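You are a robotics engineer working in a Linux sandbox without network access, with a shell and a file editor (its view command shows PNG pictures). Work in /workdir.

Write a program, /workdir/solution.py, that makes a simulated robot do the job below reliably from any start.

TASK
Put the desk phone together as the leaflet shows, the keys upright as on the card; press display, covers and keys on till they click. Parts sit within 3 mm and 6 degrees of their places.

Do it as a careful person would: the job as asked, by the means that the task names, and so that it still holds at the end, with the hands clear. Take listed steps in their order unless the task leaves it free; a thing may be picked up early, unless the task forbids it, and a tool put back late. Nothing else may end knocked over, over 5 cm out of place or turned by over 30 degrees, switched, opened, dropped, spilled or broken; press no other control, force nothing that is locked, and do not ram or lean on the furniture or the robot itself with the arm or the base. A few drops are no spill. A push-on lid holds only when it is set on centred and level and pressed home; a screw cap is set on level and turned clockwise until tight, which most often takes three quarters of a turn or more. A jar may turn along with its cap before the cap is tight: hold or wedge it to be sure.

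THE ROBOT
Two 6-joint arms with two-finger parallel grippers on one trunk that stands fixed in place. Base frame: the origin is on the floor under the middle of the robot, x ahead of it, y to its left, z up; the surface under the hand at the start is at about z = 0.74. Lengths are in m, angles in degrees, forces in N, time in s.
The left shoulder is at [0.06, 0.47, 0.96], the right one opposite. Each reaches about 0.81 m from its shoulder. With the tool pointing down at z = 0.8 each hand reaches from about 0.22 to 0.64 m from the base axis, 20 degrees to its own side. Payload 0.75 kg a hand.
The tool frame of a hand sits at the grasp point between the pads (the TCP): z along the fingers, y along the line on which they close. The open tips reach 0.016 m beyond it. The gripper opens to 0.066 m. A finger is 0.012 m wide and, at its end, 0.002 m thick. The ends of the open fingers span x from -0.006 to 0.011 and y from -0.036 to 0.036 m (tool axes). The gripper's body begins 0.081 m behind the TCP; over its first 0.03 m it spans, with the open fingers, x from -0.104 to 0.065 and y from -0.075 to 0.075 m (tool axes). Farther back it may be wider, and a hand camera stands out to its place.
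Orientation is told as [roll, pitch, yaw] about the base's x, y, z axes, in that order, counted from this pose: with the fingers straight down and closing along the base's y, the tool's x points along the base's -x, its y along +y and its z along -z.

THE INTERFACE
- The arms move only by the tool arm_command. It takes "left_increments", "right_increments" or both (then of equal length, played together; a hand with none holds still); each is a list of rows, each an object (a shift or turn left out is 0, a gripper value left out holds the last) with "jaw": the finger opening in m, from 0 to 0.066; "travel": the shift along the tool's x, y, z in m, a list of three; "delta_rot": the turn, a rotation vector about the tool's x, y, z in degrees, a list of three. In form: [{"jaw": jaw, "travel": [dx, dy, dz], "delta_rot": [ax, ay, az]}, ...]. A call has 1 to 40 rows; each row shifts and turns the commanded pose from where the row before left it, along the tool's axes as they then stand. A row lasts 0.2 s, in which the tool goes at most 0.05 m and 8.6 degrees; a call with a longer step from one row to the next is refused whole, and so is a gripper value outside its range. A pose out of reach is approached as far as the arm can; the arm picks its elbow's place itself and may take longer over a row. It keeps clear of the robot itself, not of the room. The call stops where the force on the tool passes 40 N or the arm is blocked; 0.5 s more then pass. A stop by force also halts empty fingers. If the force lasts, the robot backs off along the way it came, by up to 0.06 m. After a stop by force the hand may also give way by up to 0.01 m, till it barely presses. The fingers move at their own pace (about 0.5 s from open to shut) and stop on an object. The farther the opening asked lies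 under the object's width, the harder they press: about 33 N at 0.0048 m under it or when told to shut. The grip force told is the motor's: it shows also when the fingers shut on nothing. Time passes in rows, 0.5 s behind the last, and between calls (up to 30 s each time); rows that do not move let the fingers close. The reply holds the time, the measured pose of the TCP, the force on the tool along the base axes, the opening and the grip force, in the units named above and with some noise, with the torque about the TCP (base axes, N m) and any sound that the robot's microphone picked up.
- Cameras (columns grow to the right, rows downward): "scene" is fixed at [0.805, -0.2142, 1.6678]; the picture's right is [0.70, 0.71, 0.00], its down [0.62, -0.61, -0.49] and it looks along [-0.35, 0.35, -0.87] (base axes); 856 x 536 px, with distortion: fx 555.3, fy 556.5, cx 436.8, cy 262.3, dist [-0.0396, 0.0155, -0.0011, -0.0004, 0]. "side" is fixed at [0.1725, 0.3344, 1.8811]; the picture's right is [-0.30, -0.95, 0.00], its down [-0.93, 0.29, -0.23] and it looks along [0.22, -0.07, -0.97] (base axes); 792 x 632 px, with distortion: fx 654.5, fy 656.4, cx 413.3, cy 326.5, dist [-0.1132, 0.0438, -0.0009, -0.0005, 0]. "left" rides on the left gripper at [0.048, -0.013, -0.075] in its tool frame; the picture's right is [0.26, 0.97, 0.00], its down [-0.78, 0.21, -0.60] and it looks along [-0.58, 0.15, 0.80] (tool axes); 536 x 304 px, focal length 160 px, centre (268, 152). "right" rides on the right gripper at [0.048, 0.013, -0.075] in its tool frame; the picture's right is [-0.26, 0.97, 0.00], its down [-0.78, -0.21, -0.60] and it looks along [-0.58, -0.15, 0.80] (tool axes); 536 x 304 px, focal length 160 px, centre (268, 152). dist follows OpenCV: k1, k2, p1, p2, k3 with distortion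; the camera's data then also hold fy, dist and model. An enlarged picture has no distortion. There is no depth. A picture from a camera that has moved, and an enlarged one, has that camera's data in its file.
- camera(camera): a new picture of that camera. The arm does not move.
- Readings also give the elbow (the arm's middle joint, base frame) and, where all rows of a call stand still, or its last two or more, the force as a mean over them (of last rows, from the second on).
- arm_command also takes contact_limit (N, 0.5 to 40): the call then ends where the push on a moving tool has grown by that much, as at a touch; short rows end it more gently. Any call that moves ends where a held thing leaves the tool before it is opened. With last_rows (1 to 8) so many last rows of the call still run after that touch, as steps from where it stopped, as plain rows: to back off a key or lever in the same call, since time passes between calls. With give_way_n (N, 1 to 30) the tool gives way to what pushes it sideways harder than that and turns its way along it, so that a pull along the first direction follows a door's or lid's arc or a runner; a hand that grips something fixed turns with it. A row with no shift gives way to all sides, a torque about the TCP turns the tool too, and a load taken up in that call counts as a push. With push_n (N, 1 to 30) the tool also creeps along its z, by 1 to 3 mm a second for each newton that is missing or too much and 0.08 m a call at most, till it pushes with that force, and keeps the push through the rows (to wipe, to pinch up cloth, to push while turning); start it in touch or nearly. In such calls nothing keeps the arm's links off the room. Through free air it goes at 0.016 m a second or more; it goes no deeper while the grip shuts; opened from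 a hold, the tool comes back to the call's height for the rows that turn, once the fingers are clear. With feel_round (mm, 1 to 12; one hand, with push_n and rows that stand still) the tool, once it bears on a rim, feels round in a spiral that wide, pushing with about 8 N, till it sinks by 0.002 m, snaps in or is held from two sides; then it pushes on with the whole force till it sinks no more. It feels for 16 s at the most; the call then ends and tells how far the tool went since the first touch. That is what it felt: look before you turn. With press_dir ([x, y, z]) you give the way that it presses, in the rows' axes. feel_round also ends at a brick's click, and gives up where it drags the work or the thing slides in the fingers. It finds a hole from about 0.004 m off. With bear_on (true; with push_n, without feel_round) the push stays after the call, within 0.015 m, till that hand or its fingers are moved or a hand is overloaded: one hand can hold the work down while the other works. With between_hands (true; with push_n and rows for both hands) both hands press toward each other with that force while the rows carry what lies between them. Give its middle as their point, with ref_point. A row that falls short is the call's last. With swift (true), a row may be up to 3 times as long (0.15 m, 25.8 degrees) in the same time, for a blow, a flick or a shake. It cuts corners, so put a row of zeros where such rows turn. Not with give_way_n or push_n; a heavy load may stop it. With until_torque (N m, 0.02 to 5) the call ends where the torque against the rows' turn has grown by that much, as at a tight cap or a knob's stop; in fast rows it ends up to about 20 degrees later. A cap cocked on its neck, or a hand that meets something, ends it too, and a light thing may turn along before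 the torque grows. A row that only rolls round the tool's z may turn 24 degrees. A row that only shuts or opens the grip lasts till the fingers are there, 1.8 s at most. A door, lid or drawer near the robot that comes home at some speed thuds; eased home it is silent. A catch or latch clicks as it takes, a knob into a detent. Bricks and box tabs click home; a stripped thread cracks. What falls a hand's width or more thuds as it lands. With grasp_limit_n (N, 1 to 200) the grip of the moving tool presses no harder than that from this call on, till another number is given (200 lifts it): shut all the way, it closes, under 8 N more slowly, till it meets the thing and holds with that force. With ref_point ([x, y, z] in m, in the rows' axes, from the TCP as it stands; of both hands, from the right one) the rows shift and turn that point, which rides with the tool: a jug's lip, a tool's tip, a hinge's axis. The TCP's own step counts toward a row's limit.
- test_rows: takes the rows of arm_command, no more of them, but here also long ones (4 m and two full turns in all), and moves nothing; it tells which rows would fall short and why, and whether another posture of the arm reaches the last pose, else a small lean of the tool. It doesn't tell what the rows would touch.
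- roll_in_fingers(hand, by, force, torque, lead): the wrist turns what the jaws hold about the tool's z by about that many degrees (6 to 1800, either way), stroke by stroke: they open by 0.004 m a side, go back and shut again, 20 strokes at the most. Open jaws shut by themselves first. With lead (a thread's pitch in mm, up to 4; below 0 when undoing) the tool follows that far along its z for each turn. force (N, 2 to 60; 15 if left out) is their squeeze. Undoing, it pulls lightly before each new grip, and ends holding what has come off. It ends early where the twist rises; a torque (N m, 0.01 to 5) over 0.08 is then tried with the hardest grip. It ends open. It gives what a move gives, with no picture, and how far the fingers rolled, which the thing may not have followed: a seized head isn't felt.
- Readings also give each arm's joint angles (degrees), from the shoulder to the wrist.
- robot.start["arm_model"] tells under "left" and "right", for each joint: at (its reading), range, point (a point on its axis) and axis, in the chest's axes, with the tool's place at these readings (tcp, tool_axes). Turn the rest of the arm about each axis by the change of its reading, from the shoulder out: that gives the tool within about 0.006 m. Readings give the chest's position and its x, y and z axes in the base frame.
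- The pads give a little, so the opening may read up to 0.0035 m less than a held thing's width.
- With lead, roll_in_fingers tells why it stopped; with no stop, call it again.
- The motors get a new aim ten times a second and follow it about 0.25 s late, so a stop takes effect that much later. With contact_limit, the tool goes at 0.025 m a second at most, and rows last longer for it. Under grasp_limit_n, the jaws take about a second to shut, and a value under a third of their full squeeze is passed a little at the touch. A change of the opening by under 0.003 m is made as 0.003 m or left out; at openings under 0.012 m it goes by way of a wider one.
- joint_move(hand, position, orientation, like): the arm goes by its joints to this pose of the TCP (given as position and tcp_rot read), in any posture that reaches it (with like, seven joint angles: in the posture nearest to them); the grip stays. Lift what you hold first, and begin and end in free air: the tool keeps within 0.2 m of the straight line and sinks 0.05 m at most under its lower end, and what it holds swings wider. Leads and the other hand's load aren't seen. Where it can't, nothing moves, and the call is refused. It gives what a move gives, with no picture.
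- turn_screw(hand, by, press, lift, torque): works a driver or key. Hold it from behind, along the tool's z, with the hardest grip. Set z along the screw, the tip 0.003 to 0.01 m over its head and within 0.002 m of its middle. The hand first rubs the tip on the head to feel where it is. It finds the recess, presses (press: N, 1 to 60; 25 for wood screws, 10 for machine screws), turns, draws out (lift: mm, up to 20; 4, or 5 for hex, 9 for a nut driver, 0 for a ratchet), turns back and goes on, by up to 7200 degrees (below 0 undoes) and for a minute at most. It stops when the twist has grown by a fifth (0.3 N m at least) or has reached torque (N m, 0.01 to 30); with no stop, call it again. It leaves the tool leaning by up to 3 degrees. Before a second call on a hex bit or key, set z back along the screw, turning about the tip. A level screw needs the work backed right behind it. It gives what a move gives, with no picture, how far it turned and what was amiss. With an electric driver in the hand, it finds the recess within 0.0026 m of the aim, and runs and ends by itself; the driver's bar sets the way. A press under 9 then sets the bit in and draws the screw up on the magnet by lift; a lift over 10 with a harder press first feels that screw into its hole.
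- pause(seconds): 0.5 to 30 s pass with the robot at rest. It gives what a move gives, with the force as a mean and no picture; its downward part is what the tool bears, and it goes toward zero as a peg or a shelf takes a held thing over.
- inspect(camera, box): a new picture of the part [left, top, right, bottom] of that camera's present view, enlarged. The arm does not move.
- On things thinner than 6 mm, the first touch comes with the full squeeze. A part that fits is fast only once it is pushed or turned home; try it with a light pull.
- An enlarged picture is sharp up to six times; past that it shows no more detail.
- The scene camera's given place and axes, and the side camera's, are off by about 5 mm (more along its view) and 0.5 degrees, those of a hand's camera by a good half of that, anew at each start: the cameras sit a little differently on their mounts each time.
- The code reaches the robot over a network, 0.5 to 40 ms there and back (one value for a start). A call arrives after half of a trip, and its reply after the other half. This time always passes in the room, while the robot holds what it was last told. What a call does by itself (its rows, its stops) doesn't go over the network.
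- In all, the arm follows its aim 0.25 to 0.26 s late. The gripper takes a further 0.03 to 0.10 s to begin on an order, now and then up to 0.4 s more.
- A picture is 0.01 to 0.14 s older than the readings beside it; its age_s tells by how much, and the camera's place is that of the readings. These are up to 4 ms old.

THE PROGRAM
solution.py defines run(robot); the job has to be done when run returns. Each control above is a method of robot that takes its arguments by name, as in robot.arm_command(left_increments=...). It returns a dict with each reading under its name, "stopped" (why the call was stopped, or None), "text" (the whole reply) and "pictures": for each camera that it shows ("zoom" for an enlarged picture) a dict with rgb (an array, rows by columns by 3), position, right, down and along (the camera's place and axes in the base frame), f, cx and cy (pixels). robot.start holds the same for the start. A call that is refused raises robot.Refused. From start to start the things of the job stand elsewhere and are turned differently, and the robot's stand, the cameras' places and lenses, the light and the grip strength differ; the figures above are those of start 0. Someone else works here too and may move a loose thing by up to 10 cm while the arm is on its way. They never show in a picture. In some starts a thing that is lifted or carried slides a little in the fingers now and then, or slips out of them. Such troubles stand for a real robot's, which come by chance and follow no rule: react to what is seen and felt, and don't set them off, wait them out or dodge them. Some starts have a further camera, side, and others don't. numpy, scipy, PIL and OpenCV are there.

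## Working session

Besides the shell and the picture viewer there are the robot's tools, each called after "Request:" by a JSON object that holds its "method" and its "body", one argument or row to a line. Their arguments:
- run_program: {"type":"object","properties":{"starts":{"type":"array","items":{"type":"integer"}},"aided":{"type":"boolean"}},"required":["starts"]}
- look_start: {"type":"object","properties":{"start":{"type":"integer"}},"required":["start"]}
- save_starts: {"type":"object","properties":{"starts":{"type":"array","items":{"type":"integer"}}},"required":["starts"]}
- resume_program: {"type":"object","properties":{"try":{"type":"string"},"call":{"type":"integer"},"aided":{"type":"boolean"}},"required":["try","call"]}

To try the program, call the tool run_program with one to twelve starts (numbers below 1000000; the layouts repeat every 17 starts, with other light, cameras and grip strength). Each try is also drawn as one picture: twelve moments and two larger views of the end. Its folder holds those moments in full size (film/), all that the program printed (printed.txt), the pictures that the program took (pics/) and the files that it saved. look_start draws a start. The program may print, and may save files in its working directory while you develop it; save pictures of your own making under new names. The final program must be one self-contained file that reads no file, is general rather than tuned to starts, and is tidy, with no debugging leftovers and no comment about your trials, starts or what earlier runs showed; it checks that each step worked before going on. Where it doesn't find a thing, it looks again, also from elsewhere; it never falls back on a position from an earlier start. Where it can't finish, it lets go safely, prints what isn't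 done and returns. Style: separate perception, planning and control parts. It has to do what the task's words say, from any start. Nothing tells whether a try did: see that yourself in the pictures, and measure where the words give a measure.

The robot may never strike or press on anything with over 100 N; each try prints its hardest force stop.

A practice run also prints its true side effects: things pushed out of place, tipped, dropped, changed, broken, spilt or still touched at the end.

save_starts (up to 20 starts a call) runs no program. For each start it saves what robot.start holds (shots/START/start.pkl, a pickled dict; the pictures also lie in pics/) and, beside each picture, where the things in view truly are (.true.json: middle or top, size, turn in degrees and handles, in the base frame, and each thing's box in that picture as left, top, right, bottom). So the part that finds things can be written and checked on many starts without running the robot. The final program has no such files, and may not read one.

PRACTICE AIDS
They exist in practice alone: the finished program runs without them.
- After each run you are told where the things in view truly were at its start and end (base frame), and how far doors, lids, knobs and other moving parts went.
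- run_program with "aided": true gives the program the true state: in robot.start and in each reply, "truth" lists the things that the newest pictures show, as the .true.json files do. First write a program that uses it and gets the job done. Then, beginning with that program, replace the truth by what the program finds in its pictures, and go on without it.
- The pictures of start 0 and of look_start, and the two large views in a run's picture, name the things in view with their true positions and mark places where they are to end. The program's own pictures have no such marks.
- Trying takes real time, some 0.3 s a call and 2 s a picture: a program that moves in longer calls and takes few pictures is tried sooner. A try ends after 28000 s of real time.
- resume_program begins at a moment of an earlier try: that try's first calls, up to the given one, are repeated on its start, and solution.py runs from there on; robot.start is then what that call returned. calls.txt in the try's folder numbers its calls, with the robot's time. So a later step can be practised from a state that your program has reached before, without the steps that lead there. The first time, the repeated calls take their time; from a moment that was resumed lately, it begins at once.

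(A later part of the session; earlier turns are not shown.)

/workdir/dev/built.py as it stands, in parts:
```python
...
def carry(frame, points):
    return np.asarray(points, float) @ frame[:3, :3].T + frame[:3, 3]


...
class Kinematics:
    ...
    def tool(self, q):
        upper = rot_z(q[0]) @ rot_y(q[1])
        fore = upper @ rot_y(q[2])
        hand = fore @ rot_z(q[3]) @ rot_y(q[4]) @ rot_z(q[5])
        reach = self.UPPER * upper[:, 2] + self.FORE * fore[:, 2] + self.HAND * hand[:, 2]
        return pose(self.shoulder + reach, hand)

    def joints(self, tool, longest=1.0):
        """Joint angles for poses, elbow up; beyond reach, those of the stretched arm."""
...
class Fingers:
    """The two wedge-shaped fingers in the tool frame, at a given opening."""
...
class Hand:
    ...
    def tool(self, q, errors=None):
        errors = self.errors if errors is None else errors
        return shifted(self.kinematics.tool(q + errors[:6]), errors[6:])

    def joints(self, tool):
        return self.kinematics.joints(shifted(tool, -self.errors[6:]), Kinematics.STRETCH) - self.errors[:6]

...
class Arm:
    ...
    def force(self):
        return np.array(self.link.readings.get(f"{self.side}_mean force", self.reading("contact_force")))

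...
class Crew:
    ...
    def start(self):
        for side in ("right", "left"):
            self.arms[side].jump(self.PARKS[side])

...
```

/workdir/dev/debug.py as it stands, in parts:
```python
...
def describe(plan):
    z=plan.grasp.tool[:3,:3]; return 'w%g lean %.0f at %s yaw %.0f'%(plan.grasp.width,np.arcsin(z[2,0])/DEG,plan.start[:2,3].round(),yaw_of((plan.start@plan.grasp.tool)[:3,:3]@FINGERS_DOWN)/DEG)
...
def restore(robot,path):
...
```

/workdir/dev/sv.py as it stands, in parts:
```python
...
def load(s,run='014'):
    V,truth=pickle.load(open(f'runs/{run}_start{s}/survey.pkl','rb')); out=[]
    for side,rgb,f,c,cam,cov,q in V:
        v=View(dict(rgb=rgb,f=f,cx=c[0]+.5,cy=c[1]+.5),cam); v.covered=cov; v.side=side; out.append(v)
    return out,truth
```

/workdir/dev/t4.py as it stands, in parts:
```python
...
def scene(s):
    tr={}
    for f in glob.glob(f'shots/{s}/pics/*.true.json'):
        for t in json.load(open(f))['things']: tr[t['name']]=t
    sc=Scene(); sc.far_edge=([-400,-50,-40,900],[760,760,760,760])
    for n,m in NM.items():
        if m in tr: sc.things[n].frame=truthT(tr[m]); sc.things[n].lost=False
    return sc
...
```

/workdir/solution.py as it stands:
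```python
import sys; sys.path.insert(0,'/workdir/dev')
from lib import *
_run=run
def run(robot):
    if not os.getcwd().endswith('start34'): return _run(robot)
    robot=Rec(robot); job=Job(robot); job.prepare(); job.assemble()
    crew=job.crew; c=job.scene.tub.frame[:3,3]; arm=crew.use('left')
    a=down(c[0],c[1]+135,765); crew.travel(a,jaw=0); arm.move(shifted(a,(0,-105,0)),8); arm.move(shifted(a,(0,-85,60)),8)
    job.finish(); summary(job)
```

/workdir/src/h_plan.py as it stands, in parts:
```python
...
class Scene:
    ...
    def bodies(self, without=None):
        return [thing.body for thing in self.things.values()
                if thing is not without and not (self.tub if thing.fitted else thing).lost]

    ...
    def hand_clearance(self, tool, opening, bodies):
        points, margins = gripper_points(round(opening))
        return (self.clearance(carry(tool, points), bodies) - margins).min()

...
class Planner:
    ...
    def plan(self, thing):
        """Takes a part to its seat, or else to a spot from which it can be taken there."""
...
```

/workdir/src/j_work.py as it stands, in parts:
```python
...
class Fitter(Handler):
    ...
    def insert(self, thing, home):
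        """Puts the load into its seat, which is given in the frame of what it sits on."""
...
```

```bash
cd /workdir; cat src/j_work.py src/k_run.py
```

```text
class Handler:
    """Takes parts up and sets them down, guided by the working hand's camera."""

    SQUEEZE = 6.0

    def __init__(self, crew):
        self.crew, self.scene, self.planner = crew, crew.scene, crew.planner

    def see_lying(self, thing, frame, doubt):
        """Where a part truly lies that is expected at a pose."""
        kind = thing.kind
        view = self.crew.arm.look(carry(frame, kind.shape.corners), 3 * doubt + 2)
        prior = spread((doubt, doubt, 1.3), (0.4, 0.4, min(doubt, 100 / kind.size)))
        pivot, others = carry(frame, kind.shape.middle), self.scene.bodies(thing)
        fit = locate([view], [(kind.shape, frame)], pivot, prior, others)
        shown("lying " + thing.name, view, [(kind.shape, fit.motion @ frame)], round(fit.support, 2), off(fit.motion @ frame, frame))  #D
        frame = fit.motion @ frame
        thing.lost = fit.support < Surveyor.ENOUGH - 0.05
        if not thing.lost and doubt > 2 and kind.name == "key":
            name, upright = read_key(view, frame)
            thing.lost = name not in (None, thing.name)
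            frame = upright if name and kind.turns == 1 else frame
        elif not thing.lost and doubt > 2 and kind.turns == 1:
            reverse = frame @ pose(turn=rot_z(np.pi))
            rival = refine([view], [(kind.shape, reverse)], pivot, prior, others)
            note("    reverse", round(rival.support, 2))  #D
            frame = rival.motion @ reverse if rival.support > fit.support + 0.015 else frame
        if thing.lost:
            raise Trouble(f"the {thing.name} is not where it was")
        return frame

    def see_held(self, view, doubt):
        """Finds how the load sits in the fingers, in which it may have slid. Tells if it did."""
        self.crew.check_grip()
        load, tool = self.crew.load, view.tool
        shape = load.thing.kind.shape
        prior = spread((doubt, 0.5, doubt), (0.8, 2 * doubt, 0.8), tool)
        fit = locate([view], [(shape, tool @ load.held)], carry(tool, Fingers.TIP), prior)
        held = inverse(tool) @ fit.motion @ tool @ load.held
        shown("held " + load.thing.name, view, [(shape, tool @ held)], round(fit.support, 2), off(held, load.held))  #D
        if fit.support >= Surveyor.ENOUGH:
            load.held = held
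        return fit.support >= Surveyor.ENOUGH

    def look_at_load(self, doubt):
        corners = carry(self.crew.load_pose(), self.crew.load.thing.kind.shape.corners)
        return any(self.see_held(self.crew.arm.look(corners, 6 + 2 * wide), wide) for wide in (doubt, 7))

    def take(self, thing, plan):
        """Grips a part. Returns no load if it lies so differently that a new plan is due."""
        arm, grasp = self.crew.use(plan.side), plan.grasp
        over = carry(plan.start, thing.kind.shape.corners)[:, 2].max() - carry(plan.start @ grasp.tool, Fingers.TIP)[2]
        opening = self.planner.opening(thing, grasp, plan.start, 3)
        self.crew.travel(raised(plan.start @ grasp.tool, max(over + 28, 42)))
        frame = self.see_lying(thing, plan.start, 4)
        correction = levelled(frame) @ inverse(levelled(plan.start))
        self.scene.enter(thing, correction @ thing.frame)
        distance, angle = gap_between(frame, plan.start)
        if distance > 8 or angle > 15 * DEG:
            return None
        arm.move(raised(frame @ grasp.tool, over + 7), 15, opening)
        target = self.see_lying(thing, frame, 1.5) @ grasp.tool
        self.close_in(target)
        error = step_from(inverse(arm.tool()) @ target, Fingers.TIP)
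        gap = arm.grip(grasp.width - self.SQUEEZE)
        note("grip", thing.name, "open", opening, error[:3], error[3:] / DEG, "gap %.1f" % gap)  #D
        if not grasp.width - 4 < gap < grasp.span + 2:
            self.let_go(opening)
            raise Trouble(f"the {thing.name} was not gripped")
        return Load(thing, grasp, motion_from(error * (1, 0, 1, 0, 1, 0), Fingers.TIP) @ inverse(grasp.tool))

    def close_in(self, target):
        """Brings the open fingers down to a pose. If they sink past it, they come again."""
        arm, height = self.crew.arm, 3.5
        for last in (False, False, True):
            arm.move(raised(target, height), 8)
            arm.line_up(target, Fingers.TIP, 30, 0.9, 3)
            left = arm.lower(target, Fingers.TIP)
            if left > 1:
                left = arm.lower(target, Fingers.TIP)
            if left > -1.5 or last:
                return
            note("    again %.1f" % left)  #D
            height -= left
            arm.move(raised(target, height + 7), 8)

    def pick(self, thing, plan):
        self.crew.load = self.take(thing, plan)
        if self.crew.load:
            self.move_load(raised(self.crew.load_pose(), 22), 12)
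        return self.crew.load

    def let_go(self, opening):
        arm = self.crew.arm
        arm.relax()
        arm.grip(opening)
        self.crew.load = None
        arm.move(raised(arm.tool(), 35), 15)

    def carry_to(self, frame):
        self.crew.travel(frame @ inverse(self.crew.load.held))

    def move_load(self, frame, stride):
        self.crew.arm.move(frame @ inverse(self.crew.load.held), stride)
        self.crew.check_grip()

    def set_down(self, frame):
        """Leaves the load on the table. One that is not seen in the fingers is looked for anew."""
        arm, load = self.crew.arm, self.crew.load
        self.carry_to(raised(frame, 20))
        seen = not load.grasp.askew and self.look_at_load(3)
        self.move_load(raised(frame, 3), 10)
        left = arm.lower(raised(frame, -2) @ inverse(load.held), load.held[:3, 3])
        note("set down", "left %.1f" % left, off(self.crew.load_pose(), frame))  #D
        if seen and left > 7:
            self.scene.map.block(load.thing.kind.shape, frame)
            self.move_load(raised(frame, 40), 10)
            raise Trouble(f"something lies where the {load.thing.name} was to be set down")
        load.thing.frame, load.thing.lost = levelled(self.crew.load_pose()), not seen
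        self.let_go(self.planner.opening(load.thing, load.grasp, load.thing.frame, 3))

    def put_away(self):
        """Frees the hand by leaving its load on a clear spot."""
        load = self.crew.load
        frame = self.planner.resting_place(self.crew.working, load.thing, load.present_grasp())
        self.set_down(load.thing.frame if frame is None else frame)

    def slide_tub(self, plan):
        note("PLAN tub", plan.side, off(plan.end, plan.start), describe(plan))  #D
        tub = self.scene.tub
        load = self.take(tub, plan)
        if load:
            arm = self.crew.arm
            arm.move(plan.end @ inverse(levelled(tub.frame)) @ arm.tool(), 6)
            self.scene.enter(tub, plan.end)
            self.let_go(self.planner.opening(tub, plan.grasp, plan.end, 3))
            tub.lost = True


class Fitter(Handler):
    """Brings parts to their seats in the phone and presses them home."""

    PLAY = spread((0.7, 0.7, 0.1), (0.05, 0.05, 0.4))  # of the board in the tub
    HARDEST_PUSH = 31.0

    # ---- seeing ----

    def see_phone(self, view, thing, home, doubt, screens=()):
        """Finds the phone near where it was thought to be. Returns a part's seat as it shows."""
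        scene, view = self.scene, self.crew.past_load(view)
        pivot, phone = (scene.base(thing).frame @ home)[:3, 3], scene.phone()
        fit = locate([view], [part.body for part in phone], pivot, spread((doubt, doubt, 1.2), (0.4, 0.4, doubt / 3)), screens)
        shown("phone", view, [(p.kind.shape, fit.motion @ p.frame) for p in phone], round(fit.support, 2), int(fit.samples), step_text(fit.motion, pivot), screens=screens)  #D
        if fit.support < 0.45:
            scene.tub.lost = True
            raise Trouble("the phone is not where it was")
        seen = {}
        for carrier in {scene.carrier(part) for part in phone}:
            mine, others = ([(part.kind.shape, fit.motion @ part.frame) for part in phone
                             if (scene.carrier(part) is carrier) == own] for own in (True, False))
            own = refine([view], mine, pivot, self.PLAY, [*others, *screens], reaches=(5, 3))
            note("    group", carrier.name, round(own.support, 2), int(own.samples), step_text(own.motion, pivot))  #D
            seen[carrier] = own.motion @ fit.motion @ carrier.frame
        scene.enter(scene.tub, levelled(seen[scene.tub]))
        for part in phone[1:]:  #D
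            if not part.kind.clicks and part is not scene.board:  #D
                own = refine([view], [(part.kind.shape, seen[scene.tub] @ inverse(scene.tub.frame) @ part.frame)], pivot, self.PLAY, [(p.kind.shape, seen[scene.tub] @ inverse(scene.tub.frame) @ p.frame) for p in phone if p is not part] + list(screens), reaches=(5, 3))  #D
                note("    loose", part.name, round(own.support, 2), int(own.samples))  #D
        if scene.board in seen:
            seat = pose(scene.board.kind.seat)
            play = step_from(inverse(seen[scene.tub] @ seat) @ seen[scene.board], np.zeros(3))
            most = np.array([1.2, 1.2, 0, 0, 0, 0.8 * DEG])
            scene.enter(scene.board, scene.tub.frame @ seat @ motion_from(np.clip(play, -most, most), np.zeros(3)))
            note("    play", st(play))  #D
        return seen[scene.base(thing)] @ home

    def see_from_afar(self, home):
        """Finds the seat from where the load is clear of the phone, wherever that may have been put."""
        crew, thing = self.crew, self.crew.load.thing
        seat = self.scene.base(thing).frame @ home
        if thing.kind.broad:
            crew.travel(self.planner.outlook(crew.working, crew.arm.blank_view(), thing, crew.load.held, seat))
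        else:
            self.carry_to(raised(seat, TABLE + 54 - seat[2, 3]))
        if not self.look_at_load(3):
            raise Trouble(f"the {thing.name} does not show in the fingers")
        near = carry(seat, thing.kind.shape.corners)
        view = crew.arm.look(self.scene.tub.corners, 15) if thing.kind.broad else crew.arm.look(near, 65)
        seat = self.see_phone(view, thing, home, 4)
        if not self.planner.can_seat(crew.working, thing, crew.load.present_grasp(), seat):
            raise Trouble(f"the {thing.name} can't be fitted as it is held")
        return seat

    def see_close(self, home):
        """Sees the load and its seat in one picture."""
        crew, thing = self.crew, self.crew.load.thing
        frames = self.scene.base(thing).frame @ home, crew.load_pose()
        view = crew.arm.look(np.vstack([carry(frame, thing.kind.shape.corners) for frame in frames]), 26)
        if not self.see_held(view, 1.2):
            self.look_at_load(3)
        return self.see_phone(view, thing, home, 1.5)

    def height_over(self, seat):
        """How far the load is above its seat, by its middle or, less strictly, by its highest corner."""
        kind = self.crew.load.thing.kind
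        heights = (carry(self.crew.load_pose(), kind.shape.corners) - carry(seat, kind.shape.corners))[:, 2]
        return max(heights.mean(), heights.max() - 0.025 * kind.size)

    def is_seated(self, thing, home, clicked):
        """Looks at a part that has been let go. If it is not in its seat, notes where it is."""
        arm, shape = self.crew.arm, thing.kind.shape
        arm.move(raised(arm.tool(), 25 + 0.5 * thing.kind.size), jaw=Arm.OPEN, rest=1)
        view = arm.look(thing.corners, 35)
        seat = self.see_phone(view, thing, home, 3, [thing.body])
        others = [other.body for other in self.scene.phone() if other is not thing]
        for doubt in (1.5, 6):
            fit = locate([view], [(shape, seat)], carry(seat, shape.middle), spread(doubt, doubt), others)
            shown("SEAT " + thing.name, view, [(shape, fit.motion @ seat)], round(fit.support, 2), off(fit.motion @ seat, seat), truly(thing), screens=others)  #D
            if fit.support >= Surveyor.ENOUGH:
                break
        astray = inverse(seat) @ fit.motion @ seat
        miss = step_from(astray, shape.middle)
        seated = clicked or fit.support >= Surveyor.ENOUGH and norm(miss[:2]) < 2.8 and miss[2] < 5.5 and norm(miss[3:]) < 5 * DEG
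        thing.frame = self.scene.base(thing).frame @ home @ (np.eye(4) if seated else astray)
        thing.lost = not seated and fit.support < Surveyor.ENOUGH
        return seated

    # ---- fitting ----

    def insert(self, thing, home):
        """Puts the load into its seat, which is given in the frame of what it sits on."""
        crew, kind, clicks = self.crew, thing.kind, self.crew.link.clicks

        def clicked():
            return kind.clicks and crew.link.clicks > clicks

        def down():
            self.look_at_load(1.5)
            note("  sunk", off(crew.load_pose(), seat), "height %.1f" % self.height_over(seat), truly(thing))  #D
            return clicked() or self.height_over(seat) < kind.rest + 2

        for attempt in range(5):
            seat = self.corner_in(home, attempt) if thing is self.scene.board else self.sink_in(home)
            if down():
                break
            if self.height_over(seat) < kind.feels:
                note("  feel")  #D
                crew.arm.feel_round(4)
                if down():
                    break
            crew.arm.relax()
            if clicked():
                break
            self.move_load(raised(crew.load_pose(), kind.entry + 10), 8)
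        else:
            raise Trouble(f"the {thing.name} does not go in")
        if kind.clicks and norm(carry(inverse(crew.load.held), Fingers.TIP)[:2] - kind.press_at) < 20:
            self.press(Fingers.TIP, clicked)
        thing.frame = self.scene.base(thing).frame @ home
        self.let_go(self.planner.opening(thing, crew.load.present_grasp(), thing.frame, 1.5))
        if not self.is_seated(thing, home, clicked()):
            raise Trouble(f"the {thing.name} is not in its seat")
        for _ in range(3):
            if kind.clicks and not clicked():
                self.press_with_fingertips(thing, home, clicked)
        if kind.clicks and not clicked():
            raise Trouble(f"the {thing.name} does not click in")
        thing.fitted = True

    def sink_in(self, home):
        """Lines the load up over its seat and lowers it as far as it goes. Returns the seat."""
        arm, load = self.crew.arm, self.crew.load
        kind, seat = load.thing.kind, self.see_from_afar(home)
        if kind.broad:
            self.carry_to(raised(seat, kind.entry + 4.5))
        else:
            self.move_load(raised(seat, kind.entry + 4), 12)
        seat = self.see_close(home)
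        target, point = seat @ inverse(load.held), load.held[:3, 3]
        miss = arm.line_up(raised(target, kind.entry), point, max(0.7 * kind.size, 25), 0.45, 6)
        note("  lined up %.2f" % miss, off(self.crew.load_pose(), seat))  #D
        arm.lower(raised(target, kind.entry - 3), point)
        height, before = (self.crew.load_pose() - seat)[2, 3], np.inf
        while height > 0.5 and before - height > 1.5:
            note("    down", off(self.crew.load_pose(), seat))  #D
            self.move_load(raised(seat, max(height - 5, -2)), 5)
            height, before = (self.crew.load_pose() - seat)[2, 3], height
        return seat

    def corner_in(self, home, attempt):
        """Dips one corner of the load into the bay, slides it home there and lets the rest down."""
        crew, kind, seat = self.crew, self.crew.load.thing.kind, self.see_from_afar(home)
        half, hand = kind.shape.high[:2], crew.arm.hand

        def cornered(sign, back, depth, slant):
            turn = slant * 13 / (2 * half - 10) * sign
            dipped = turned_about(np.r_[sign * half, 0], (-turn[1], turn[0], 0))
            return seat @ shifted(dipped, np.r_[-sign * back, kind.entry - depth])

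        signs = sorted(np.array([(1, 1), (1, -1), (-1, 1), (-1, -1)]),
                       key=lambda sign: -hand.room(cornered(sign, 0, 0, 1) @ inverse(crew.load.held)))
        sign = signs[attempt % 2]
        self.carry_to(cornered(sign, 10, -5, 1))
        for back, depth, slant in ((8, 7, 1), (2, 7, 1), (-3, 7, 1), (-4, 7.5, 0.55), (-4.5, 8, 0),
                                   (-2.5, kind.entry - 4, 0), (-2, kind.entry + 1, 0)):
            self.move_load(cornered(sign, back, depth, slant), 4)
            note("    corner", sign, back, depth, slant, carry(inverse(seat) @ crew.load_pose(), np.r_[sign * half, 0]) - np.r_[sign * half, 0], off(crew.load_pose(), cornered(sign, back, depth, slant)))  #D
        return seat

    def press(self, point, clicked):
        """Bears down ever harder with a point of the tool till the part clicks."""
        arm = self.crew.arm
        for count in range(10):
            if clicked() or (count > 2 and arm.force()[2] > self.HARDEST_PUSH) or not arm.push(4.5, point):
                break
        note("  pushes", count, arm.force(), clicked())  #D

    def press_with_fingertips(self, thing, home, clicked):
        crew, kind = self.crew, thing.kind
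        spot = np.r_[kind.press_at, kind.shape.high[2] + kind.rest]
        planned = carry(thing.frame, spot)
        side, tool = self.planner.pressing(planned, crew.working)
        arm = crew.use(side)
        crew.travel(raised(tool, 35), rest=1)
        seat = self.see_phone(arm.look(thing.corners, 40), thing, home, 3, [thing.body])
        tool = shifted(tool, carry(seat, spot) - planned)
        arm.grip(0)
        arm.move(raised(tool, 5), 10)
        arm.line_up(tool, Fingers.TIP, 20, 0.8, 3)
        left = arm.lower(raised(tool, -2), Fingers.TIP)
        note("  fingertips", side, "left %.1f" % left, off(arm.tool(), tool))  #D
        self.press(Fingers.TIP, clicked)
        arm.relax()
        arm.move(raised(arm.tool(), 35), 12)
        thing.frame = self.scene.base(thing).frame @ home


class Job:
    """Goes through the leaflet's steps, and looks the table over whenever one goes wrong."""

    TRIES = 5  # for each part

    def __init__(self, robot):
        self.crew = Crew(robot)
        self.scene, self.planner = self.crew.scene, self.crew.planner
        self.surveyor, self.fitter = Surveyor(self.crew), Fitter(self.crew)

    def prepare(self):
        self.crew.start()
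        self.surveyor.calibrate()
        self.surveyor.find(self.scene.things.values())
        checkpoint("survey", self.crew)  #D

    def look_for(self, thing):
        self.surveyor.find([thing])
        if thing.lost:
            raise Trouble(f"the {thing.name} is not to be found")

    def install(self, thing):
        """Takes a part to its seat, by way of another spot if it has to be gripped anew."""
        self.look_for(self.scene.tub)
        if self.crew.load:
            self.fitter.put_away()
        shift = self.planner.tub_shift()
        if shift:
            self.fitter.slide_tub(shift)
            self.look_for(self.scene.tub)
        for _ in range(5):
            self.look_for(thing)
            plan = self.planner.plan(thing)
            if plan.side is None:
                raise Trouble(f"there is no way to take the {thing.name}")
            note("PLAN", thing.name, plan.side, "home" if plan.home else plan.end[:2, 3], "cost %.1f" % plan.cost, describe(plan))  #D
            if self.fitter.pick(thing, plan):
                if plan.home:
                    return self.fitter.insert(thing, inverse(self.scene.base(thing).frame) @ plan.end)
                self.fitter.set_down(plan.end)
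        raise Trouble(f"the {thing.name} did not get to its place")

    def assemble(self):
        """Fits all parts in order; only a key that gives trouble waits for the other keys."""
        todo = [self.scene.things[name] for name in ORDER if not self.scene.things[name].fitted]
        failures = dict.fromkeys(todo, 0)
        while todo:
            thing = todo.pop(0)
            try:
                self.install(thing)
                checkpoint(thing.name, self.crew)  #D
            except Trouble as trouble:
                note("TROUBLE", trouble)  #D
                checkpoint("trouble%d" % sum(failures.values()), self.crew)  #D
                print(f"Setback with the {thing.name}: {trouble}")
                failures[thing] += 1
                is_key = thing.kind.name == "key"
                if failures[thing] < self.TRIES:
                    todo.insert(-1 if is_key and failures[thing] > 1 else 0, thing)
                elif not is_key:
                    raise

    def finish(self):
        """Leaves the hands empty and clear of the table."""
        for step in (self.fitter.put_away, self.fitter.put_away):
            if self.crew.load:
                with contextlib.suppress(Trouble):
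                    step()
        with contextlib.suppress(Trouble):
            self.crew.park()
        left = [name for name in ORDER if not self.scene.things[name].fitted]
        print("Not fitted: " + ", ".join(left) if left else "The phone is put together.")


def run(robot):
    robot = Rec(robot)  #D
    job = Job(robot)
    try:
        job.prepare()
        job.assemble()
    except Trouble as trouble:
        print("Giving up:", trouble)
    job.finish()
    summary(job)  #D
```

```bash
cd /workdir; cp dev/sol_dev.py solution.py; cat solution.py; ls dev; cat dev/lib.py 2>/dev/null | head -150; ls runs/020_start24 runs/020_start24/ck
```

```text
import sys; sys.path.insert(0,'/workdir/dev')
from lib import *
R.pkl
__pycache__
basic.py
build.py
built.py
common.py
ctl.py
debug.py
dims.pkl
drift.py
ed.py
err1.pkl
err1.py
err2.py
f2.py
f3.py
f4.py
fing.py
g1.py
g2.py
g3.py
g4.py
geofit.py
glyphs.pkl
glyphs.txt
jl.py
k1.py
k2.py
k3.py
k4.py
k5.py
lag.py
lag2.py
lag3.py
lib.py
list2.py
list_starts.py
m.py
m2.py
m3.py
m4.py
m5.py
m6.py
mont.py
mosaic.py
mounts.pkl
p1.py
plans.py
pp.py
reach.py
rect.py
res.sh
s1.py
s2.py
s3.py
sol_dev.py
src_bak1
src_bak2
starts.txt
sv.py
t1.py
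t2.py
t3.py
t4.py
t5.py
t6.py
t7.py
tubb.py
tubc.py
tubr.py
tubv.py
u.py
import os; os.environ["OMP_NUM_THREADS"]="1"; os.environ["OPENBLAS_NUM_THREADS"]="1"
import sys,pickle,glob,time
for _f in sorted(glob.glob('/workdir/src/*.py')): exec(compile(open(_f).read(),_f,'exec'))
exec(compile(open('/workdir/dev/debug.py').read(),'/workdir/dev/debug.py','exec'))
runs/020_start24:
calls.pkl
calls.txt
ck
dbg
faces
film
film.png
log.txt
pics
printed.txt
solution.py

runs/020_start24/ck:
board.ck
cradle_cover.ck
display.ck
handset.ck
key_0.ck
key_1.ck
key_2.ck
key_3.ck
key_4.ck
key_5.ck
key_7.ck
key_8.ck
key_9.ck
key_p.ck
key_s.ck
keypad_cover.ck
map.pk
plunger.ck
speaker.ck
survey.ck
trouble0.ck
trouble1.ck
trouble2.ck
trouble3.ck
trouble4.ck
```

```bash
cd /workdir; grep -nE "key 6|TROUBLE" runs/020_start24/log.txt | head -40; echo; grep -n -B25 -A12 "TROUBLE the key 6 does not show" runs/020_start24/log.txt | cut -c1-260
```

```text
470:606 PLAN key 6 right home cost 15.7 w16 lean 36 at [ 423. -342.] yaw 168
471:609 lying key 6 0.82 [0.7 -1.1 -1.9|0.1 -0.0 -0.2]
473:611 lying key 6 0.59 [-0.8 -3.0 0.2|0.0 -0.0 2.0]
474:616 grip key 6 open 22 [-0.3  1.7 -0.5] [-0.5 -0.5 -0.2] gap 14.4
475:620 held key 6 0.5 [-0.2 0.0 -0.4|-0.0 -2.9 -0.5]
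476:621 held key 6 0.22 [13.2 -0.1 2.8|0.0 6.2 0.0]
477:621 TROUBLE the key 6 does not show in the fingers
479:623 held key 6 0.47 [-0.7 0.4 0.5|-0.2 2.0 -0.3]
480:624 held key 6 0.43 [-1.6 0.1 -0.4|-0.1 5.0 -0.3]
482:629 FIND 0 ['key 6']
485:637 FIND 1 ['key 6']
488:681 FIND 2 ['key 6']
492:692 FIND 3 ['key 6']
497:736 FIND 4 ['key 6']
502:748 TROUBLE the key 6 is not to be found
724:968 FIND 0 ['key 6']
727:977 FIND 1 ['key 6']
731:1024 FIND 2 ['key 6']
735:1036 FIND 3 ['key 6']
740:1080 FIND 4 ['key 6']
745:1092 TROUBLE the key 6 is not to be found
747:1092 FIND 0 ['key 6']
750:1101 FIND 1 ['key 6']
754:1148 FIND 2 ['key 6']
758:1160 FIND 3 ['key 6']
763:1204 FIND 4 ['key 6']
768:1216 TROUBLE the key 6 is not to be found
770:1216 FIND 0 ['key 6']
773:1225 FIND 1 ['key 6']
777:1272 FIND 2 ['key 6']
781:1284 FIND 3 ['key 6']
786:1328 FIND 4 ['key 6']
791:1340 TROUBLE the key 6 is not to be found

452-592     loose plunger 0.0 0
453-592     play [0.4 0.4 -0.0|-0.0 0.0 -0.0]
454-594   lined up 0.30 [0.3 0.1 9.5|0.6 -0.6 -0.0]
455-595     down [1.0 1.5 9.0|0.9 -0.9 0.2]
456-596     down [-0.0 0.3 5.2|0.0 0.1 -0.0]
457-597     down [0.2 0.6 2.0|0.2 -0.1 0.1]
458-599 held key 5 0.82 [-0.0 0.1 0.1|0.2 0.3 0.1]
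459-599   sunk [0.4 0.6 2.1|0.4 0.2 0.1] height 2.1 TRUE [ 18. -20.] yaw -1 tilt 1 z [25. 40.]
460-601   ! heard: snap
461-601   pushes 2 [ 3.9 -2.2 14.5] True
462-606 phone 0.73 784 [1.1 0.1 -0.9|0.4 -0.2 0.1]
463-606     group tub 0.72 175 [0.8 -0.1 0.1|-0.0 0.0 -0.2]
464-606     group board 0.76 607 [-0.0 -0.0 0.2|0.0 0.0 -0.0]
465-606     loose speaker 0.0 0
466-606     loose plunger 0.0 0
467-606     play [0.2 -0.3 0.1|-0.0 0.0 0.2]
468-606 SEAT key 5 0.85 [0.1 0.1 1.6|-0.1 0.3 -0.1] TRUE [ 16.9 -20.9] yaw 0 tilt 0 z [24. 39.]
469-606 == checkpoint key 5 t=808
470-606 PLAN key 6 right home cost 15.7 w16 lean 36 at [ 423. -342.] yaw 168
471-609 lying key 6 0.82 [0.7 -1.1 -1.9|0.1 -0.0 -0.2]
472-609   read 6 1 0.973 0.059
473-611 lying key 6 0.59 [-0.8 -3.0 0.2|0.0 -0.0 2.0]
474-616 grip key 6 open 22 [-0.3  1.7 -0.5] [-0.5 -0.5 -0.2] gap 14.4
475-620 held key 6 0.5 [-0.2 0.0 -0.4|-0.0 -2.9 -0.5]
476-621 held key 6 0.22 [13.2 -0.1 2.8|0.0 6.2 0.0]
477:621 TROUBLE the key 6 does not show in the fingers
478-621 == checkpoint trouble0 t=838
479-623 held key 6 0.47 [-0.7 0.4 0.5|-0.2 2.0 -0.3]
480-624 held key 6 0.43 [-1.6 0.1 -0.4|-0.1 5.0 -0.3]
481-626 set down left 0.5 [0.7 2.3 -1.5|0.6 -0.2 0.7]
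482-629 FIND 0 ['key 6']
483-637 examine key [(0.57), (0.72), (0.71), (0.69)] [ 364. -343.  739.]
484-637   read 7 -1 -0.061 0.004
485-637 FIND 1 ['key 6']
486-681 examine key [(0.47), (0.67), (0.67), (0.67)] [ 365. -343.  740.]
487-681   read 7 -1 -0.061 0.004
488-681 FIND 2 ['key 6']
489-689 examine key [(0.57), (0.76), (0.76), (0.76)] [ 363. -343.  740.]
```

```bash
cd /workdir; cat dev/debug.py | head -120; cat dev/m.py; ls runs/020_start24/dbg | grep -E "^0?(609|611|62[0-4]|637)"
```

```text
import os,sys,pickle,glob,time
cv2.setNumThreads(1)
np.set_printoptions(precision=1,suppress=True,linewidth=220)
NM={'tub':'phone tub','board':'circuit board','keypad cover':'keypad cover','cradle cover':'cradle cover','handset':'spare handset','display':'phone display','speaker':'phone speaker','plunger':'hook plunger'}
NM.update({'key '+a:b+' keycap' for a,b in zip('123456789*0#','one two three four five six seven eight nine star zero pound'.split())})
SH={NM[k]:v.shape for k,v in KINDS.items() if k!='key'}
def truthT(t): return flat_pose(t['centre'][0]*1000,t['centre'][1]*1000,740,t['yaw']*DEG)
def down(x,y,z,yaw=0): return pose((x,y,z),rot_z(yaw*DEG)@FINGERS_DOWN)
def draw(view,bodies,screens=(),k=1):
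    im=(255*(view.rgb[:,:,::-1]/255.)**.7).astype(np.uint8).copy()
    im[view.covered]=im[view.covered]//2+np.uint8([60,0,0])
    if k!=1: im=cv2.resize(im,None,fx=k,fy=k,interpolation=cv2.INTER_CUBIC)
    P,A,W,*_=visible_edges(view,bodies,screens) if bodies else ([],[],[])
    if len(P):
        for (u,v),w in zip((view.pixels(P)+.5)*k-.5,W): cv2.circle(im,(int(u*8),int(v*8)),6,(0,0,255) if w>.6 else (0,255,255),-1,cv2.LINE_AA,3)
    return im
def grid(ims,n,w,h):
    o=[]
    for im in ims:
        k=min(w/im.shape[1],h/im.shape[0]); im=cv2.resize(im,None,fx=k,fy=k,interpolation=cv2.INTER_AREA); z=np.zeros((h,w,3),np.uint8); z[:im.shape[0],:im.shape[1]]=im[:h,:w]; o.append(z)
    while len(o)%n: o.append(np.zeros_like(o[0]))
    return np.vstack([np.hstack(o[i:i+n]) for i in range(0,len(o),n)])
class Rec:
    now=None
    def __init__(s,robot): s.r=robot; s.start=robot.start; s.Refused=robot.Refused; s.n=0; s.t=0; s.truth={t['name']:t for t in robot.start.get('truth',[])}; Rec.now=s; s.log=open('log.txt','w',buffering=1); s.calls=open('calls.pkl','wb')
    def __getattr__(s,n):
        def f(**k):
            try: out=getattr(s.r,n)(**k)
            except s.Refused as e: note('!! REFUSED',n,str(e)[:300]); raise
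            s.n+=1; s.t=out.get('time_s',s.t); pickle.dump((s.n,n,k,{a:b for a,b in out.items() if a not in('pictures','truth')}),s.calls); s.calls.flush()
            s.truth.update({t['name']:t for t in out.get('truth',[])})
            for l in out['text'].split('\n'):
                if any(w in l.lower() for w in('sound','heard','click','thud','stopped','out of reach')): note('  !',l[:170])
            return out
        return f
def note(*a,quiet=False):
    r=Rec.now; s=' '.join(str(x) for x in a).replace('np.float64','').replace('array','')
    if r: r.log.write(f'{r.n} {s}\n')
    else: print(s)
def st(v): return '[%.1f %.1f %.1f|%.1f %.1f %.1f]'%(*v[:3],*(v[3:]/DEG))
def off(T,goal): return st(step_from(inverse(goal)@T,np.zeros(3)))
def step_text(m,p): return st(step_from(m,p))
def describe(plan):
    z=plan.grasp.tool[:3,:3]; return 'w%g lean %.0f at %s yaw %.0f'%(plan.grasp.width,np.arcsin(z[2,0])/DEG,plan.start[:2,3].round(),yaw_of((plan.start@plan.grasp.tool)[:3,:3]@FINGERS_DOWN)/DEG)
def truly(thing):
    tr=Rec.now.truth; a,b=tr.get(NM[thing.name]),tr.get('phone tub')
    if not a or not b: return ''
    p=carry(inverse(truthT(b)),np.array(a['centre'])*1000)
    return 'TRUE %s yaw %.0f tilt %s z %s'%(p[:2],wrap((a['yaw']-b['yaw'])*DEG)/DEG,a.get('tilt'),np.array(a['foot_top_z'])*1000-740)
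def shown(what,view,bodies,*more,screens=()):
    more=list(more)
    if more and isinstance(more[-1],Kind):
        kind=more.pop(); T=more.pop(); tr=[t for n,t in Rec.now.truth.items() if n==NM.get(kind.name) or (kind.name=='key' and 'keycap' in n)]
        t=min(tr,key=lambda t:norm((truthT(t)-T)[:2,3]),default=None); more.append(T[:3,3].round())
        if t and norm((truthT(t)-T)[:2,3])<25: more+=[t['name'],'d',(T-truthT(t))[:3,3],'yaw %.0f'%(wrap(yaw_of(T)-t['yaw']*DEG)/DEG)]
    note(what,*more); os.makedirs('dbg',exist_ok=True); n=Rec.now.n; name='dbg/%04d_%s'%(n,what.split()[0])
    cv2.imwrite(name+'.jpg',draw(view,bodies,screens),[1,85])
    shapes={id(k.shape):n for n,k in {**KINDS,**PARTS}.items()}
    pickle.dump(dict(png=cv2.imencode('.jpg',view.rgb,[1,97])[1],f=view.f,centre=view.centre,camera=view.camera,tool=view.tool,covered=np.packbits(view.covered),bodies=[(shapes[id(s)],f) for s,f in bodies],screens=[(shapes[id(s)],f) for s,f in screens]),open(name+'.pkl','wb'))
def load_shown(path):
    d=pickle.load(open(path,'rb')); rgb=cv2.imdecode(d['png'],1); v=View(dict(rgb=rgb,f=d['f'],cx=d['centre'][0]+.5,cy=d['centre'][1]+.5),d['camera']); v.tool=d['tool']
    v.covered=np.unpackbits(d['covered'])[:v.covered.size].reshape(v.covered.shape)>0
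    K={**KINDS,**PARTS}; v.names=[n for n,f in d['bodies']]
    return v,[(K[n].shape,f) for n,f in d['bodies']],[(K[n].shape,f) for n,f in d['screens']]
def keep_face(ink,label,score):
    if Rec.now: os.makedirs('faces',exist_ok=True); cv2.imwrite('faces/%s_%04d_%03d.png'%(label.replace('*','s').replace('#','p'),Rec.now.n,score*1000),(ink*255).astype(np.uint8))
def checkpoint(name,crew):
    r=Rec.now; sc=crew.scene
    arms={s:{k:(v if k!='hand' else (v.mount,v.errors)) for k,v in a.__dict__.items() if k!='link'} for s,a in crew.arms.items()}
    os.makedirs('ck',exist_ok=True)
    if not os.path.exists('ck/map.pk'): pickle.dump(sc.map.__dict__,open('ck/map.pk','wb'))
    pickle.dump(dict(arms=arms,truth=r.truth,n=r.n,working=crew.working,things=[(t.name,t.frame,t.lost,t.fitted) for t in sc.things.values()],far=sc.far_edge,
        readings={k:v for k,v in crew.link.readings.items() if k not in('pictures',)}),open('ck/'+name.replace(' ','_').replace('*','s').replace('#','p')+'.ck','wb')); note('== checkpoint',name,'t=%.0f'%r.t)
def restore(robot,path):
    d=pickle.load(open(path,'rb')); r=Rec(robot) if robot else None
    if r: r.truth=d['truth']; r.n=d['n']
    else: r=type('R',(),{})()
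    r.start={**d['readings'],'pictures':{s:a['lens'] for s,a in d['arms'].items()}}; job=Job(r); crew=job.crew
    for s,a in d['arms'].items():
        arm=crew.arms[s]; arm.hand.mount,arm.hand.errors=a.pop('hand'); arm.__dict__.update(a)
    crew.working=d['working']; sc=crew.scene; sc.far_edge=d['far']
    sc.map=TableMap.__new__(TableMap); sc.map.__dict__.update(pickle.load(open(os.path.dirname(path)+'/map.pk','rb')))
    for n,f,lost,fit in d['things']: t=sc.things[n]; t.frame,t.lost,t.fitted=f,lost,fit
    return job

def summary(job):
    r=Rec.now; L=open('log.txt').read()
    print('calls',r.n,'t=%.0f'%r.t,'feel',L.count('  feel'),'fingertips',L.count('  fingertips'),'relays',L.count('set down'),'cpu %.0f'%time.process_time())
from lib import *
# usage: m.py run n cols w h patterns...
run,cols,w,h=sys.argv[1],*map(int,sys.argv[2:5]); ims=[]
for p in sys.argv[5:]:
    for f in sorted(glob.glob(f'runs/{run}/dbg/{p}*.jpg')):
        im=cv2.imread(f); cv2.putText(im,os.path.basename(f)[:-4],(4,22),0,.8,(255,255,0),2); ims.append(im)
cv2.imwrite('view/t.jpg',grid(ims,cols,w,h),[1,85]); print(len(ims),ims[0].shape)
0609_lying.jpg
0609_lying.pkl
0611_lying.jpg
0611_lying.pkl
0620_held.jpg
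0620_held.pkl
0621_held.jpg
0621_held.pkl
0623_held.jpg
0623_held.pkl
0624_held.jpg
0624_held.pkl
0637_examine.jpg
0637_examine.pkl
```

```bash
cd /workdir; python3 dev/m.py 020_start24 3 536 304 0609 0611 0620 0621 0623 0637
```

```text
6 (304, 536, 3)
```

View /workdir/view/t.jpg

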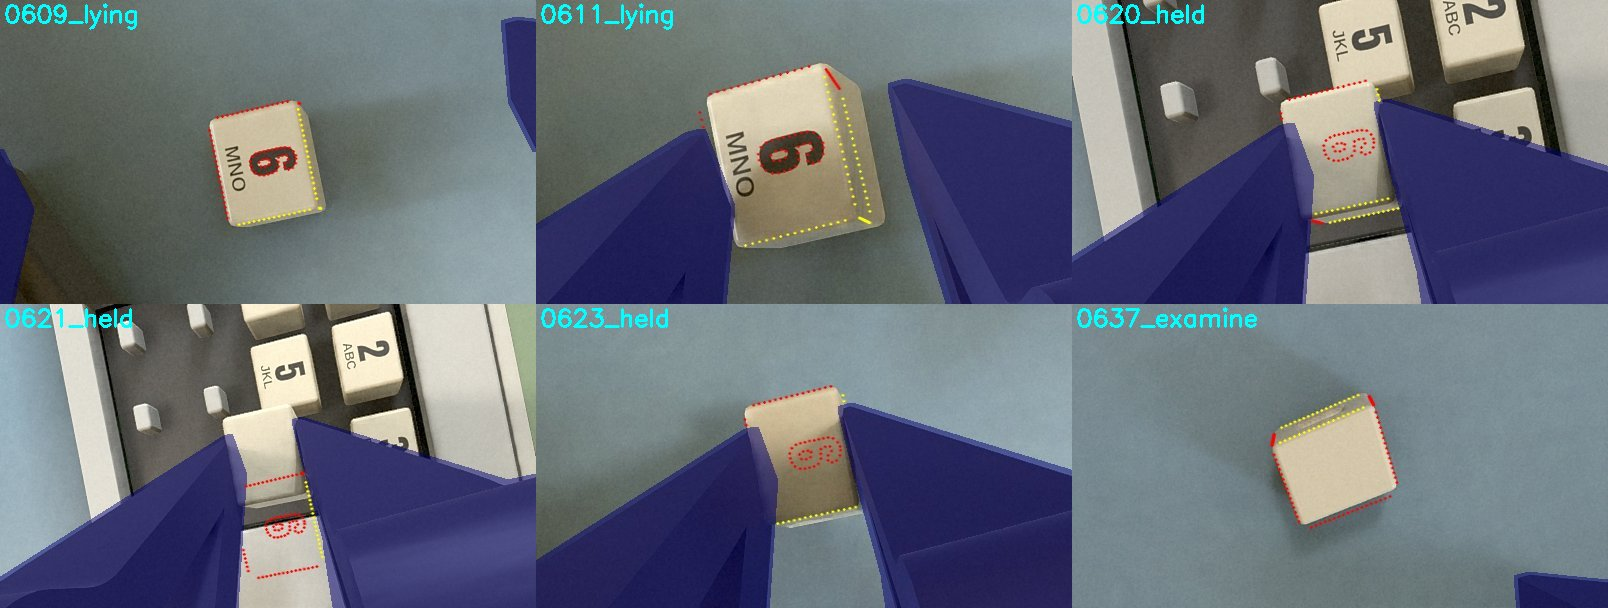

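```bash
cd /workdir; cat > dev/u2.py <<'E'
from lib import *
run,ck,a,b=sys.argv[1],sys.argv[2],int(sys.argv[3]),int(sys.argv[4])
job=restore(None,f'runs/{run}/ck/{ck}.ck')
f=open(f'runs/{run}/calls.pkl','rb')
while True:
    try: n,name,k,out=pickle.load(f)
    except EOFError: break
    if a<=n<=b:
        side=k.get('camera') or k.get('hand') or [s for s in('left','right') if s+'_increments' in k][0]
        if 'left_position' in out: job.crew.link.readings=out
        arm=job.crew.arms[side]; T=arm.tool()
        rows=k.get(side+'_increments',[])
        print(n,name,side,'rows',len(rows),'jaw',rows[0].get('jaw') if rows else '', 'tip',carry(T,Fingers.TIP),'gap %.1f'%arm.gap(),'gripF',out.get(side+'_finger_force'),'F',arm.force(),'t',out.get('time_s'),'q',arm.joints()/DEG, out.get('stopped') or '', out.get('heard') or '')
E
python3 dev/u2.py 020_start24 key_5 607 621; python3 - <<'E'
import sys; sys.path.insert(0,'/workdir/dev')
from lib import *
job=restore(None,'runs/020_start24/ck/key_5.ck')
t=job.scene.things['key 6']; p=job.planner.plan(t)
print(t.frame[:3,3], describe(p))
for o in (20,22,24,26,30,34):
    print(o, job.scene.hand_clearance(p.start@p.grasp.tool,o,[]), job.scene.hand_clearance(p.start@p.grasp.tool,o,job.scene.bodies(t)), job.scene.hand_clearance(p.start@p.grasp.tool,o,[t.body]))
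E
```

```text
607 arm_command left rows 22 jaw 0.066 tip [248.8 647.9 986.4] gap 65.9 gripF 0.1 F [3.2 2.4 0.6] t 814.3 q [ 43.4  -6.  107.9  -1.9  76.6  44. ]  
608 arm_command right rows 29 jaw 0.066 tip [ 423.1 -345.3  784.5] gap 65.9 gripF 0.0 F [-0.4 -0.6  2. ] t 820.8 q [ 31.6  29.4 123.7 -88.9  24.8 -49.5]  
609 inspect right rows 0 jaw  tip [ 423.1 -345.3  784.5] gap 65.9 gripF None F [-0.4 -0.6  2. ] t None q [ 31.6  29.4 123.7 -88.9  24.8 -49.5]  
610 arm_command right rows 3 jaw 0.022 tip [ 421.8 -342.3  756. ] gap 22.1 gripF 0.2 F [-4.6  0.3  5.6] t 822.3 q [  32.6   35.5  123.3 -100.5   26.2  -36.1]  
611 inspect right rows 0 jaw  tip [ 421.8 -342.3  756. ] gap 22.1 gripF None F [-4.6  0.3  5.6] t None q [  32.6   35.5  123.3 -100.5   26.2  -36.1]  
612 arm_command right rows 2 jaw None tip [ 423.2 -337.6  745.8] gap 22.1 gripF 0.1 F [-0.3  0.1  2.8] t 823.6 q [  32.4   37.6  122.9 -106.9   25.8  -31.4]  
613 arm_command right rows 1 jaw None tip [ 425.3 -336.8  746.8] gap 22.1 gripF 0.1 F [-2.1 -0.6  2.3] t 824.4 q [  32.3   37.7  123.  -108.7   26.1  -29.6]  
614 arm_command right rows 1 jaw None tip [ 427.3 -336.   747.6] gap 22.1 gripF 0.0 F [-0.7  1.2  2.5] t 825.1 q [  32.2   37.8  122.8 -109.6   26.3  -28.6]  
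615 arm_command right rows 1 jaw None tip [ 426.5 -337.1  746.8] gap 22.1 gripF 0.0 F [-0.3 -2.   1.8] t 825.9 q [  32.2   37.8  122.9 -109.2   26.3  -28.7]  
616 arm_command right rows 1 jaw 0.01 tip [ 426.4 -338.6  746.3] gap 14.4 gripF 25.4 F [-1.  -0.3  1.6] t 826.8 q [  32.    37.8  122.9 -108.8   26.1  -29.2]  
617 arm_command right rows 3 jaw None tip [ 426.4 -340.1  764.5] gap 14.4 gripF 24.8 F [ 1.9  2.4 -4.9] t 827.9 q [  31.8   33.9  123.3 -101.2   25.   -37.9]  
618 arm_command right rows 40 jaw None tip [473.8  24.4 813.3] gap 14.4 gripF 24.8 F [-7.1 -6.3  1.5] t 836.8 q [ 41.9  64.4  43.5  29.7  52.7 102.7]  
619 arm_command right rows 5 jaw None tip [464.   54.8 803.4] gap 14.4 gripF 24.7 F [1.2 0.6 2.8] t 838.3 q [ 42.7  69.2  38.5  38.1  52.9 112.2]  
620 inspect right rows 0 jaw  tip [464.   54.8 803.4] gap 14.4 gripF None F [1.2 0.6 2.8] t None q [ 42.7  69.2  38.5  38.1  52.9 112.2]  
621 inspect right rows 0 jaw  tip [464.   54.8 803.4] gap 14.4 gripF None F [1.2 0.6 2.8] t None q [ 42.7  69.2  38.5  38.1  52.9 112.2]  
[ 422.6 -342.3  740. ] w16 lean 36 at [ 423. -342.] yaw 168
20 5.604366210371381 2.4853612425752587 1.9999999999999716
22 5.604366210371381 1.9824898678925964 2.999999999999943
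24 5.604366210371381 1.6500634205826368 4.0
26 5.604366210371381 1.3545152794557838 5.0
30 5.604366210371381 0.9112655904190816 5.604366210371381
34 5.604366210371381 -0.6331189458989002 5.604366210371381
```

```bash
cd /workdir; for s in 26 32 29; do echo == $s; grep -n -B14 -A3 "slipped out" runs/020_start$s/log.txt | grep -vE "group|loose|play" | cut -c1-220; done
```

```text
== 26
304-395 == checkpoint cradle cover t=532
305-395 PLAN keypad cover left home cost 6.0 w48 lean 0 at [557. 588.] yaw 67
306-397 lying keypad cover 0.85 [-0.3 0.8 -0.5|-0.0 -0.1 0.0]
307-397     reverse 0.48
308-399 lying keypad cover 0.82 [-0.1 -0.4 -0.2|0.0 0.2 -0.1]
309-404 grip keypad cover open 54 [1.1 0.7 0.1] [-0.3  0.3 -0.1] gap 47.2
310-407 held keypad cover 0.8 [-0.0 0.1 0.1|-0.2 -0.6 0.3]
311-408 phone 0.79 335 [0.9 -0.9 1.3|-0.2 -0.1 -0.1]
317-409   ! stopped in row 5 (left hand): the held thing left the tool; the commanded pose is now the measured one
318:409 TROUBLE the keypad cover has slipped out
319-409 == checkpoint trouble2 t=554
320-409 FIND 0 ['keypad cover']
321-417 FIND 1 ['keypad cover']
== 32
234-343 == checkpoint cradle cover t=421
235-343 PLAN keypad cover left home cost 12.5 w48 lean 0 at [599. 406.] yaw 88
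236-345 lying keypad cover 0.86 [0.9 -1.2 -0.0|-0.1 -0.0 0.1]
237-345     reverse 0.49
238-347 lying keypad cover 0.86 [0.4 -0.2 0.0|-0.1 0.0 0.2]
239-350 grip keypad cover open 54 [0.1 0.2 0.3] [-0.2  0.2 -0.1] gap 47.3
240-353 held keypad cover 0.83 [0.1 -0.2 1.5|0.1 0.3 -0.1]
241-354 phone 0.81 472 [0.4 1.3 1.2|-0.1 0.0 -0.1]
247-355   ! stopped in row 5 (left hand): the held thing left the tool; the commanded pose is now the measured one
248:355 TROUBLE the keypad cover has slipped out
249-355 == checkpoint trouble0 t=440
250-355 FIND 0 ['keypad cover']
251-363 FIND 1 ['keypad cover']
== 29
196-267 == checkpoint cradle cover t=351
197-267 PLAN keypad cover left [504. 481.] cost 16.9 w20.6 lean 0 at [628. 527.] yaw -1
198-271 lying keypad cover 0.86 [0.2 0.5 -0.5|-0.3 0.1 -0.0]
199-271     reverse 0.45
200-273 lying keypad cover 0.86 [0.3 -0.4 0.5|-0.0 -0.0 -0.0]
201-276 grip keypad cover open 26.6 [-1.8 -1.5 -0.8] [ 0.2 -0.4 -0. ] gap 19.6
202-279 held keypad cover 0.84 [-0.2 -0.1 0.5|-0.2 -0.1 -0.0]
203-281 set down left 2.2 [2.2 -0.0 0.2|0.1 -0.1 0.5]
204-284 PLAN keypad cover left home cost 5.6 w48 lean 0 at [503. 483.] yaw 30
205-286 lying keypad cover 0.83 [0.6 0.6 0.3|0.0 0.2 0.1]
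206-286     reverse 0.44
207-288 lying keypad cover 0.85 [0.1 -0.2 -0.5|-0.0 0.1 -0.0]
208-292 grip keypad cover open 54 [ 0.7 -0.6 -0.1] [-0.2  0.2 -0. ] gap 47.2
209-293   ! stopped in row 3 (left hand): the held thing left the tool; the commanded pose is now the measured one
210:293 TROUBLE the keypad cover has slipped out
211-293 == checkpoint trouble0 t=389
212-293 FIND 0 ['keypad cover']
213-303 examine keypad cover [(0.85), (0.46)] [503. 478. 741.] keypad cover d [-1.5  2.7  0.6] yaw 0
--
712-837 == checkpoint key # t=1053
713-837 PLAN handset right [315.   1.] cost 12.3 w36 lean 0 at [ 438. -183.] yaw -5
714-842 lying handset 0.84 [1.3 -0.8 -1.2|0.1 0.1 -0.3]
715-842     reverse 0.75
716-844 lying handset 0.82 [-1.6 -0.4 1.0|0.0 0.1 -0.0]
717-847 grip handset open 54 [-0.6  1.1 -1.4] [-0.2 -0.1 -0.3] gap 35.4
718-850 held handset 0.79 [-0.3 -0.5 1.1|-0.2 -0.2 0.1]
719-852 set down left 3.3 [-1.9 0.5 1.3|0.0 -0.1 -0.1]
720-855 PLAN handset left home cost 4.5 w36 lean 10 at [313.   1.] yaw 90
721-858 lying handset 0.84 [0.3 -2.2 2.1|-0.0 0.0 -0.0]
722-858     reverse 0.79
723-860 lying handset 0.85 [1.9 1.4 1.4|-0.0 0.0 -0.1]
724-865 grip handset open 54 [-0.6  0.4 -0.1] [-0.2 -0.3 -0.1] gap 35.2
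725-866   ! stopped in row 3 (left hand): the held thing left the tool; the commanded pose is now the measured one
726:866 TROUBLE the handset has slipped out
727-866 == checkpoint trouble2 t=1097
728-866 FIND 0 ['handset']
729-876 examine handset [(0.84), (0.75)] [316.   3. 741.] spare handset d [-2.3  1.   0.9] yaw 0
730-876 PLAN handset left home cost 4.5 w36 lean 10 at [316.   3.] yaw 88
731-878 lying handset 0.82 [-0.3 0.4 2.5|-0.0 0.0 0.2]
732-878     reverse 0.79
733-880 lying handset 0.85 [-0.3 0.0 1.0|-0.0 0.0 -0.1]
734-884 grip handset open 54 [0.2 0.4 1. ] [-0.2 -0.2  0. ] gap 35.2
735-886   ! stopped in row 4 (left hand): the held thing left the tool; the commanded pose is now the measured one
736:886 TROUBLE the handset has slipped out
737-886 == checkpoint trouble3 t=1125
738-886 FIND 0 ['handset']
739-896 examine handset [(0.84), (0.76)] [306.  12. 741.] spare handset d [-1.8  0.8  0.9] yaw 0
740-896 PLAN handset left home cost 4.4 w36 lean 10 at [306.  12.] yaw 93
741-898 lying handset 0.82 [-0.6 2.6 1.8|-0.0 -0.0 0.2]
742-898     reverse 0.75
743-900 lying handset 0.82 [0.1 -1.3 0.9|-0.0 0.0 -0.3]
744-904 grip handset open 54 [-1.3  0.2 -0.5] [-0.1 -0.3  0. ] gap 35.2
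745-906   ! stopped in row 5 (left hand): the held thing left the tool; the commanded pose is now the measured one
746:906 TROUBLE the handset has slipped out
747-906 == checkpoint trouble4 t=1154
748-906 FIND 0 ['handset']
749-916 examine handset [(0.83), (0.77)] [303.  19. 741.] spare handset d [-1.6  1.3  1. ] yaw 0
```

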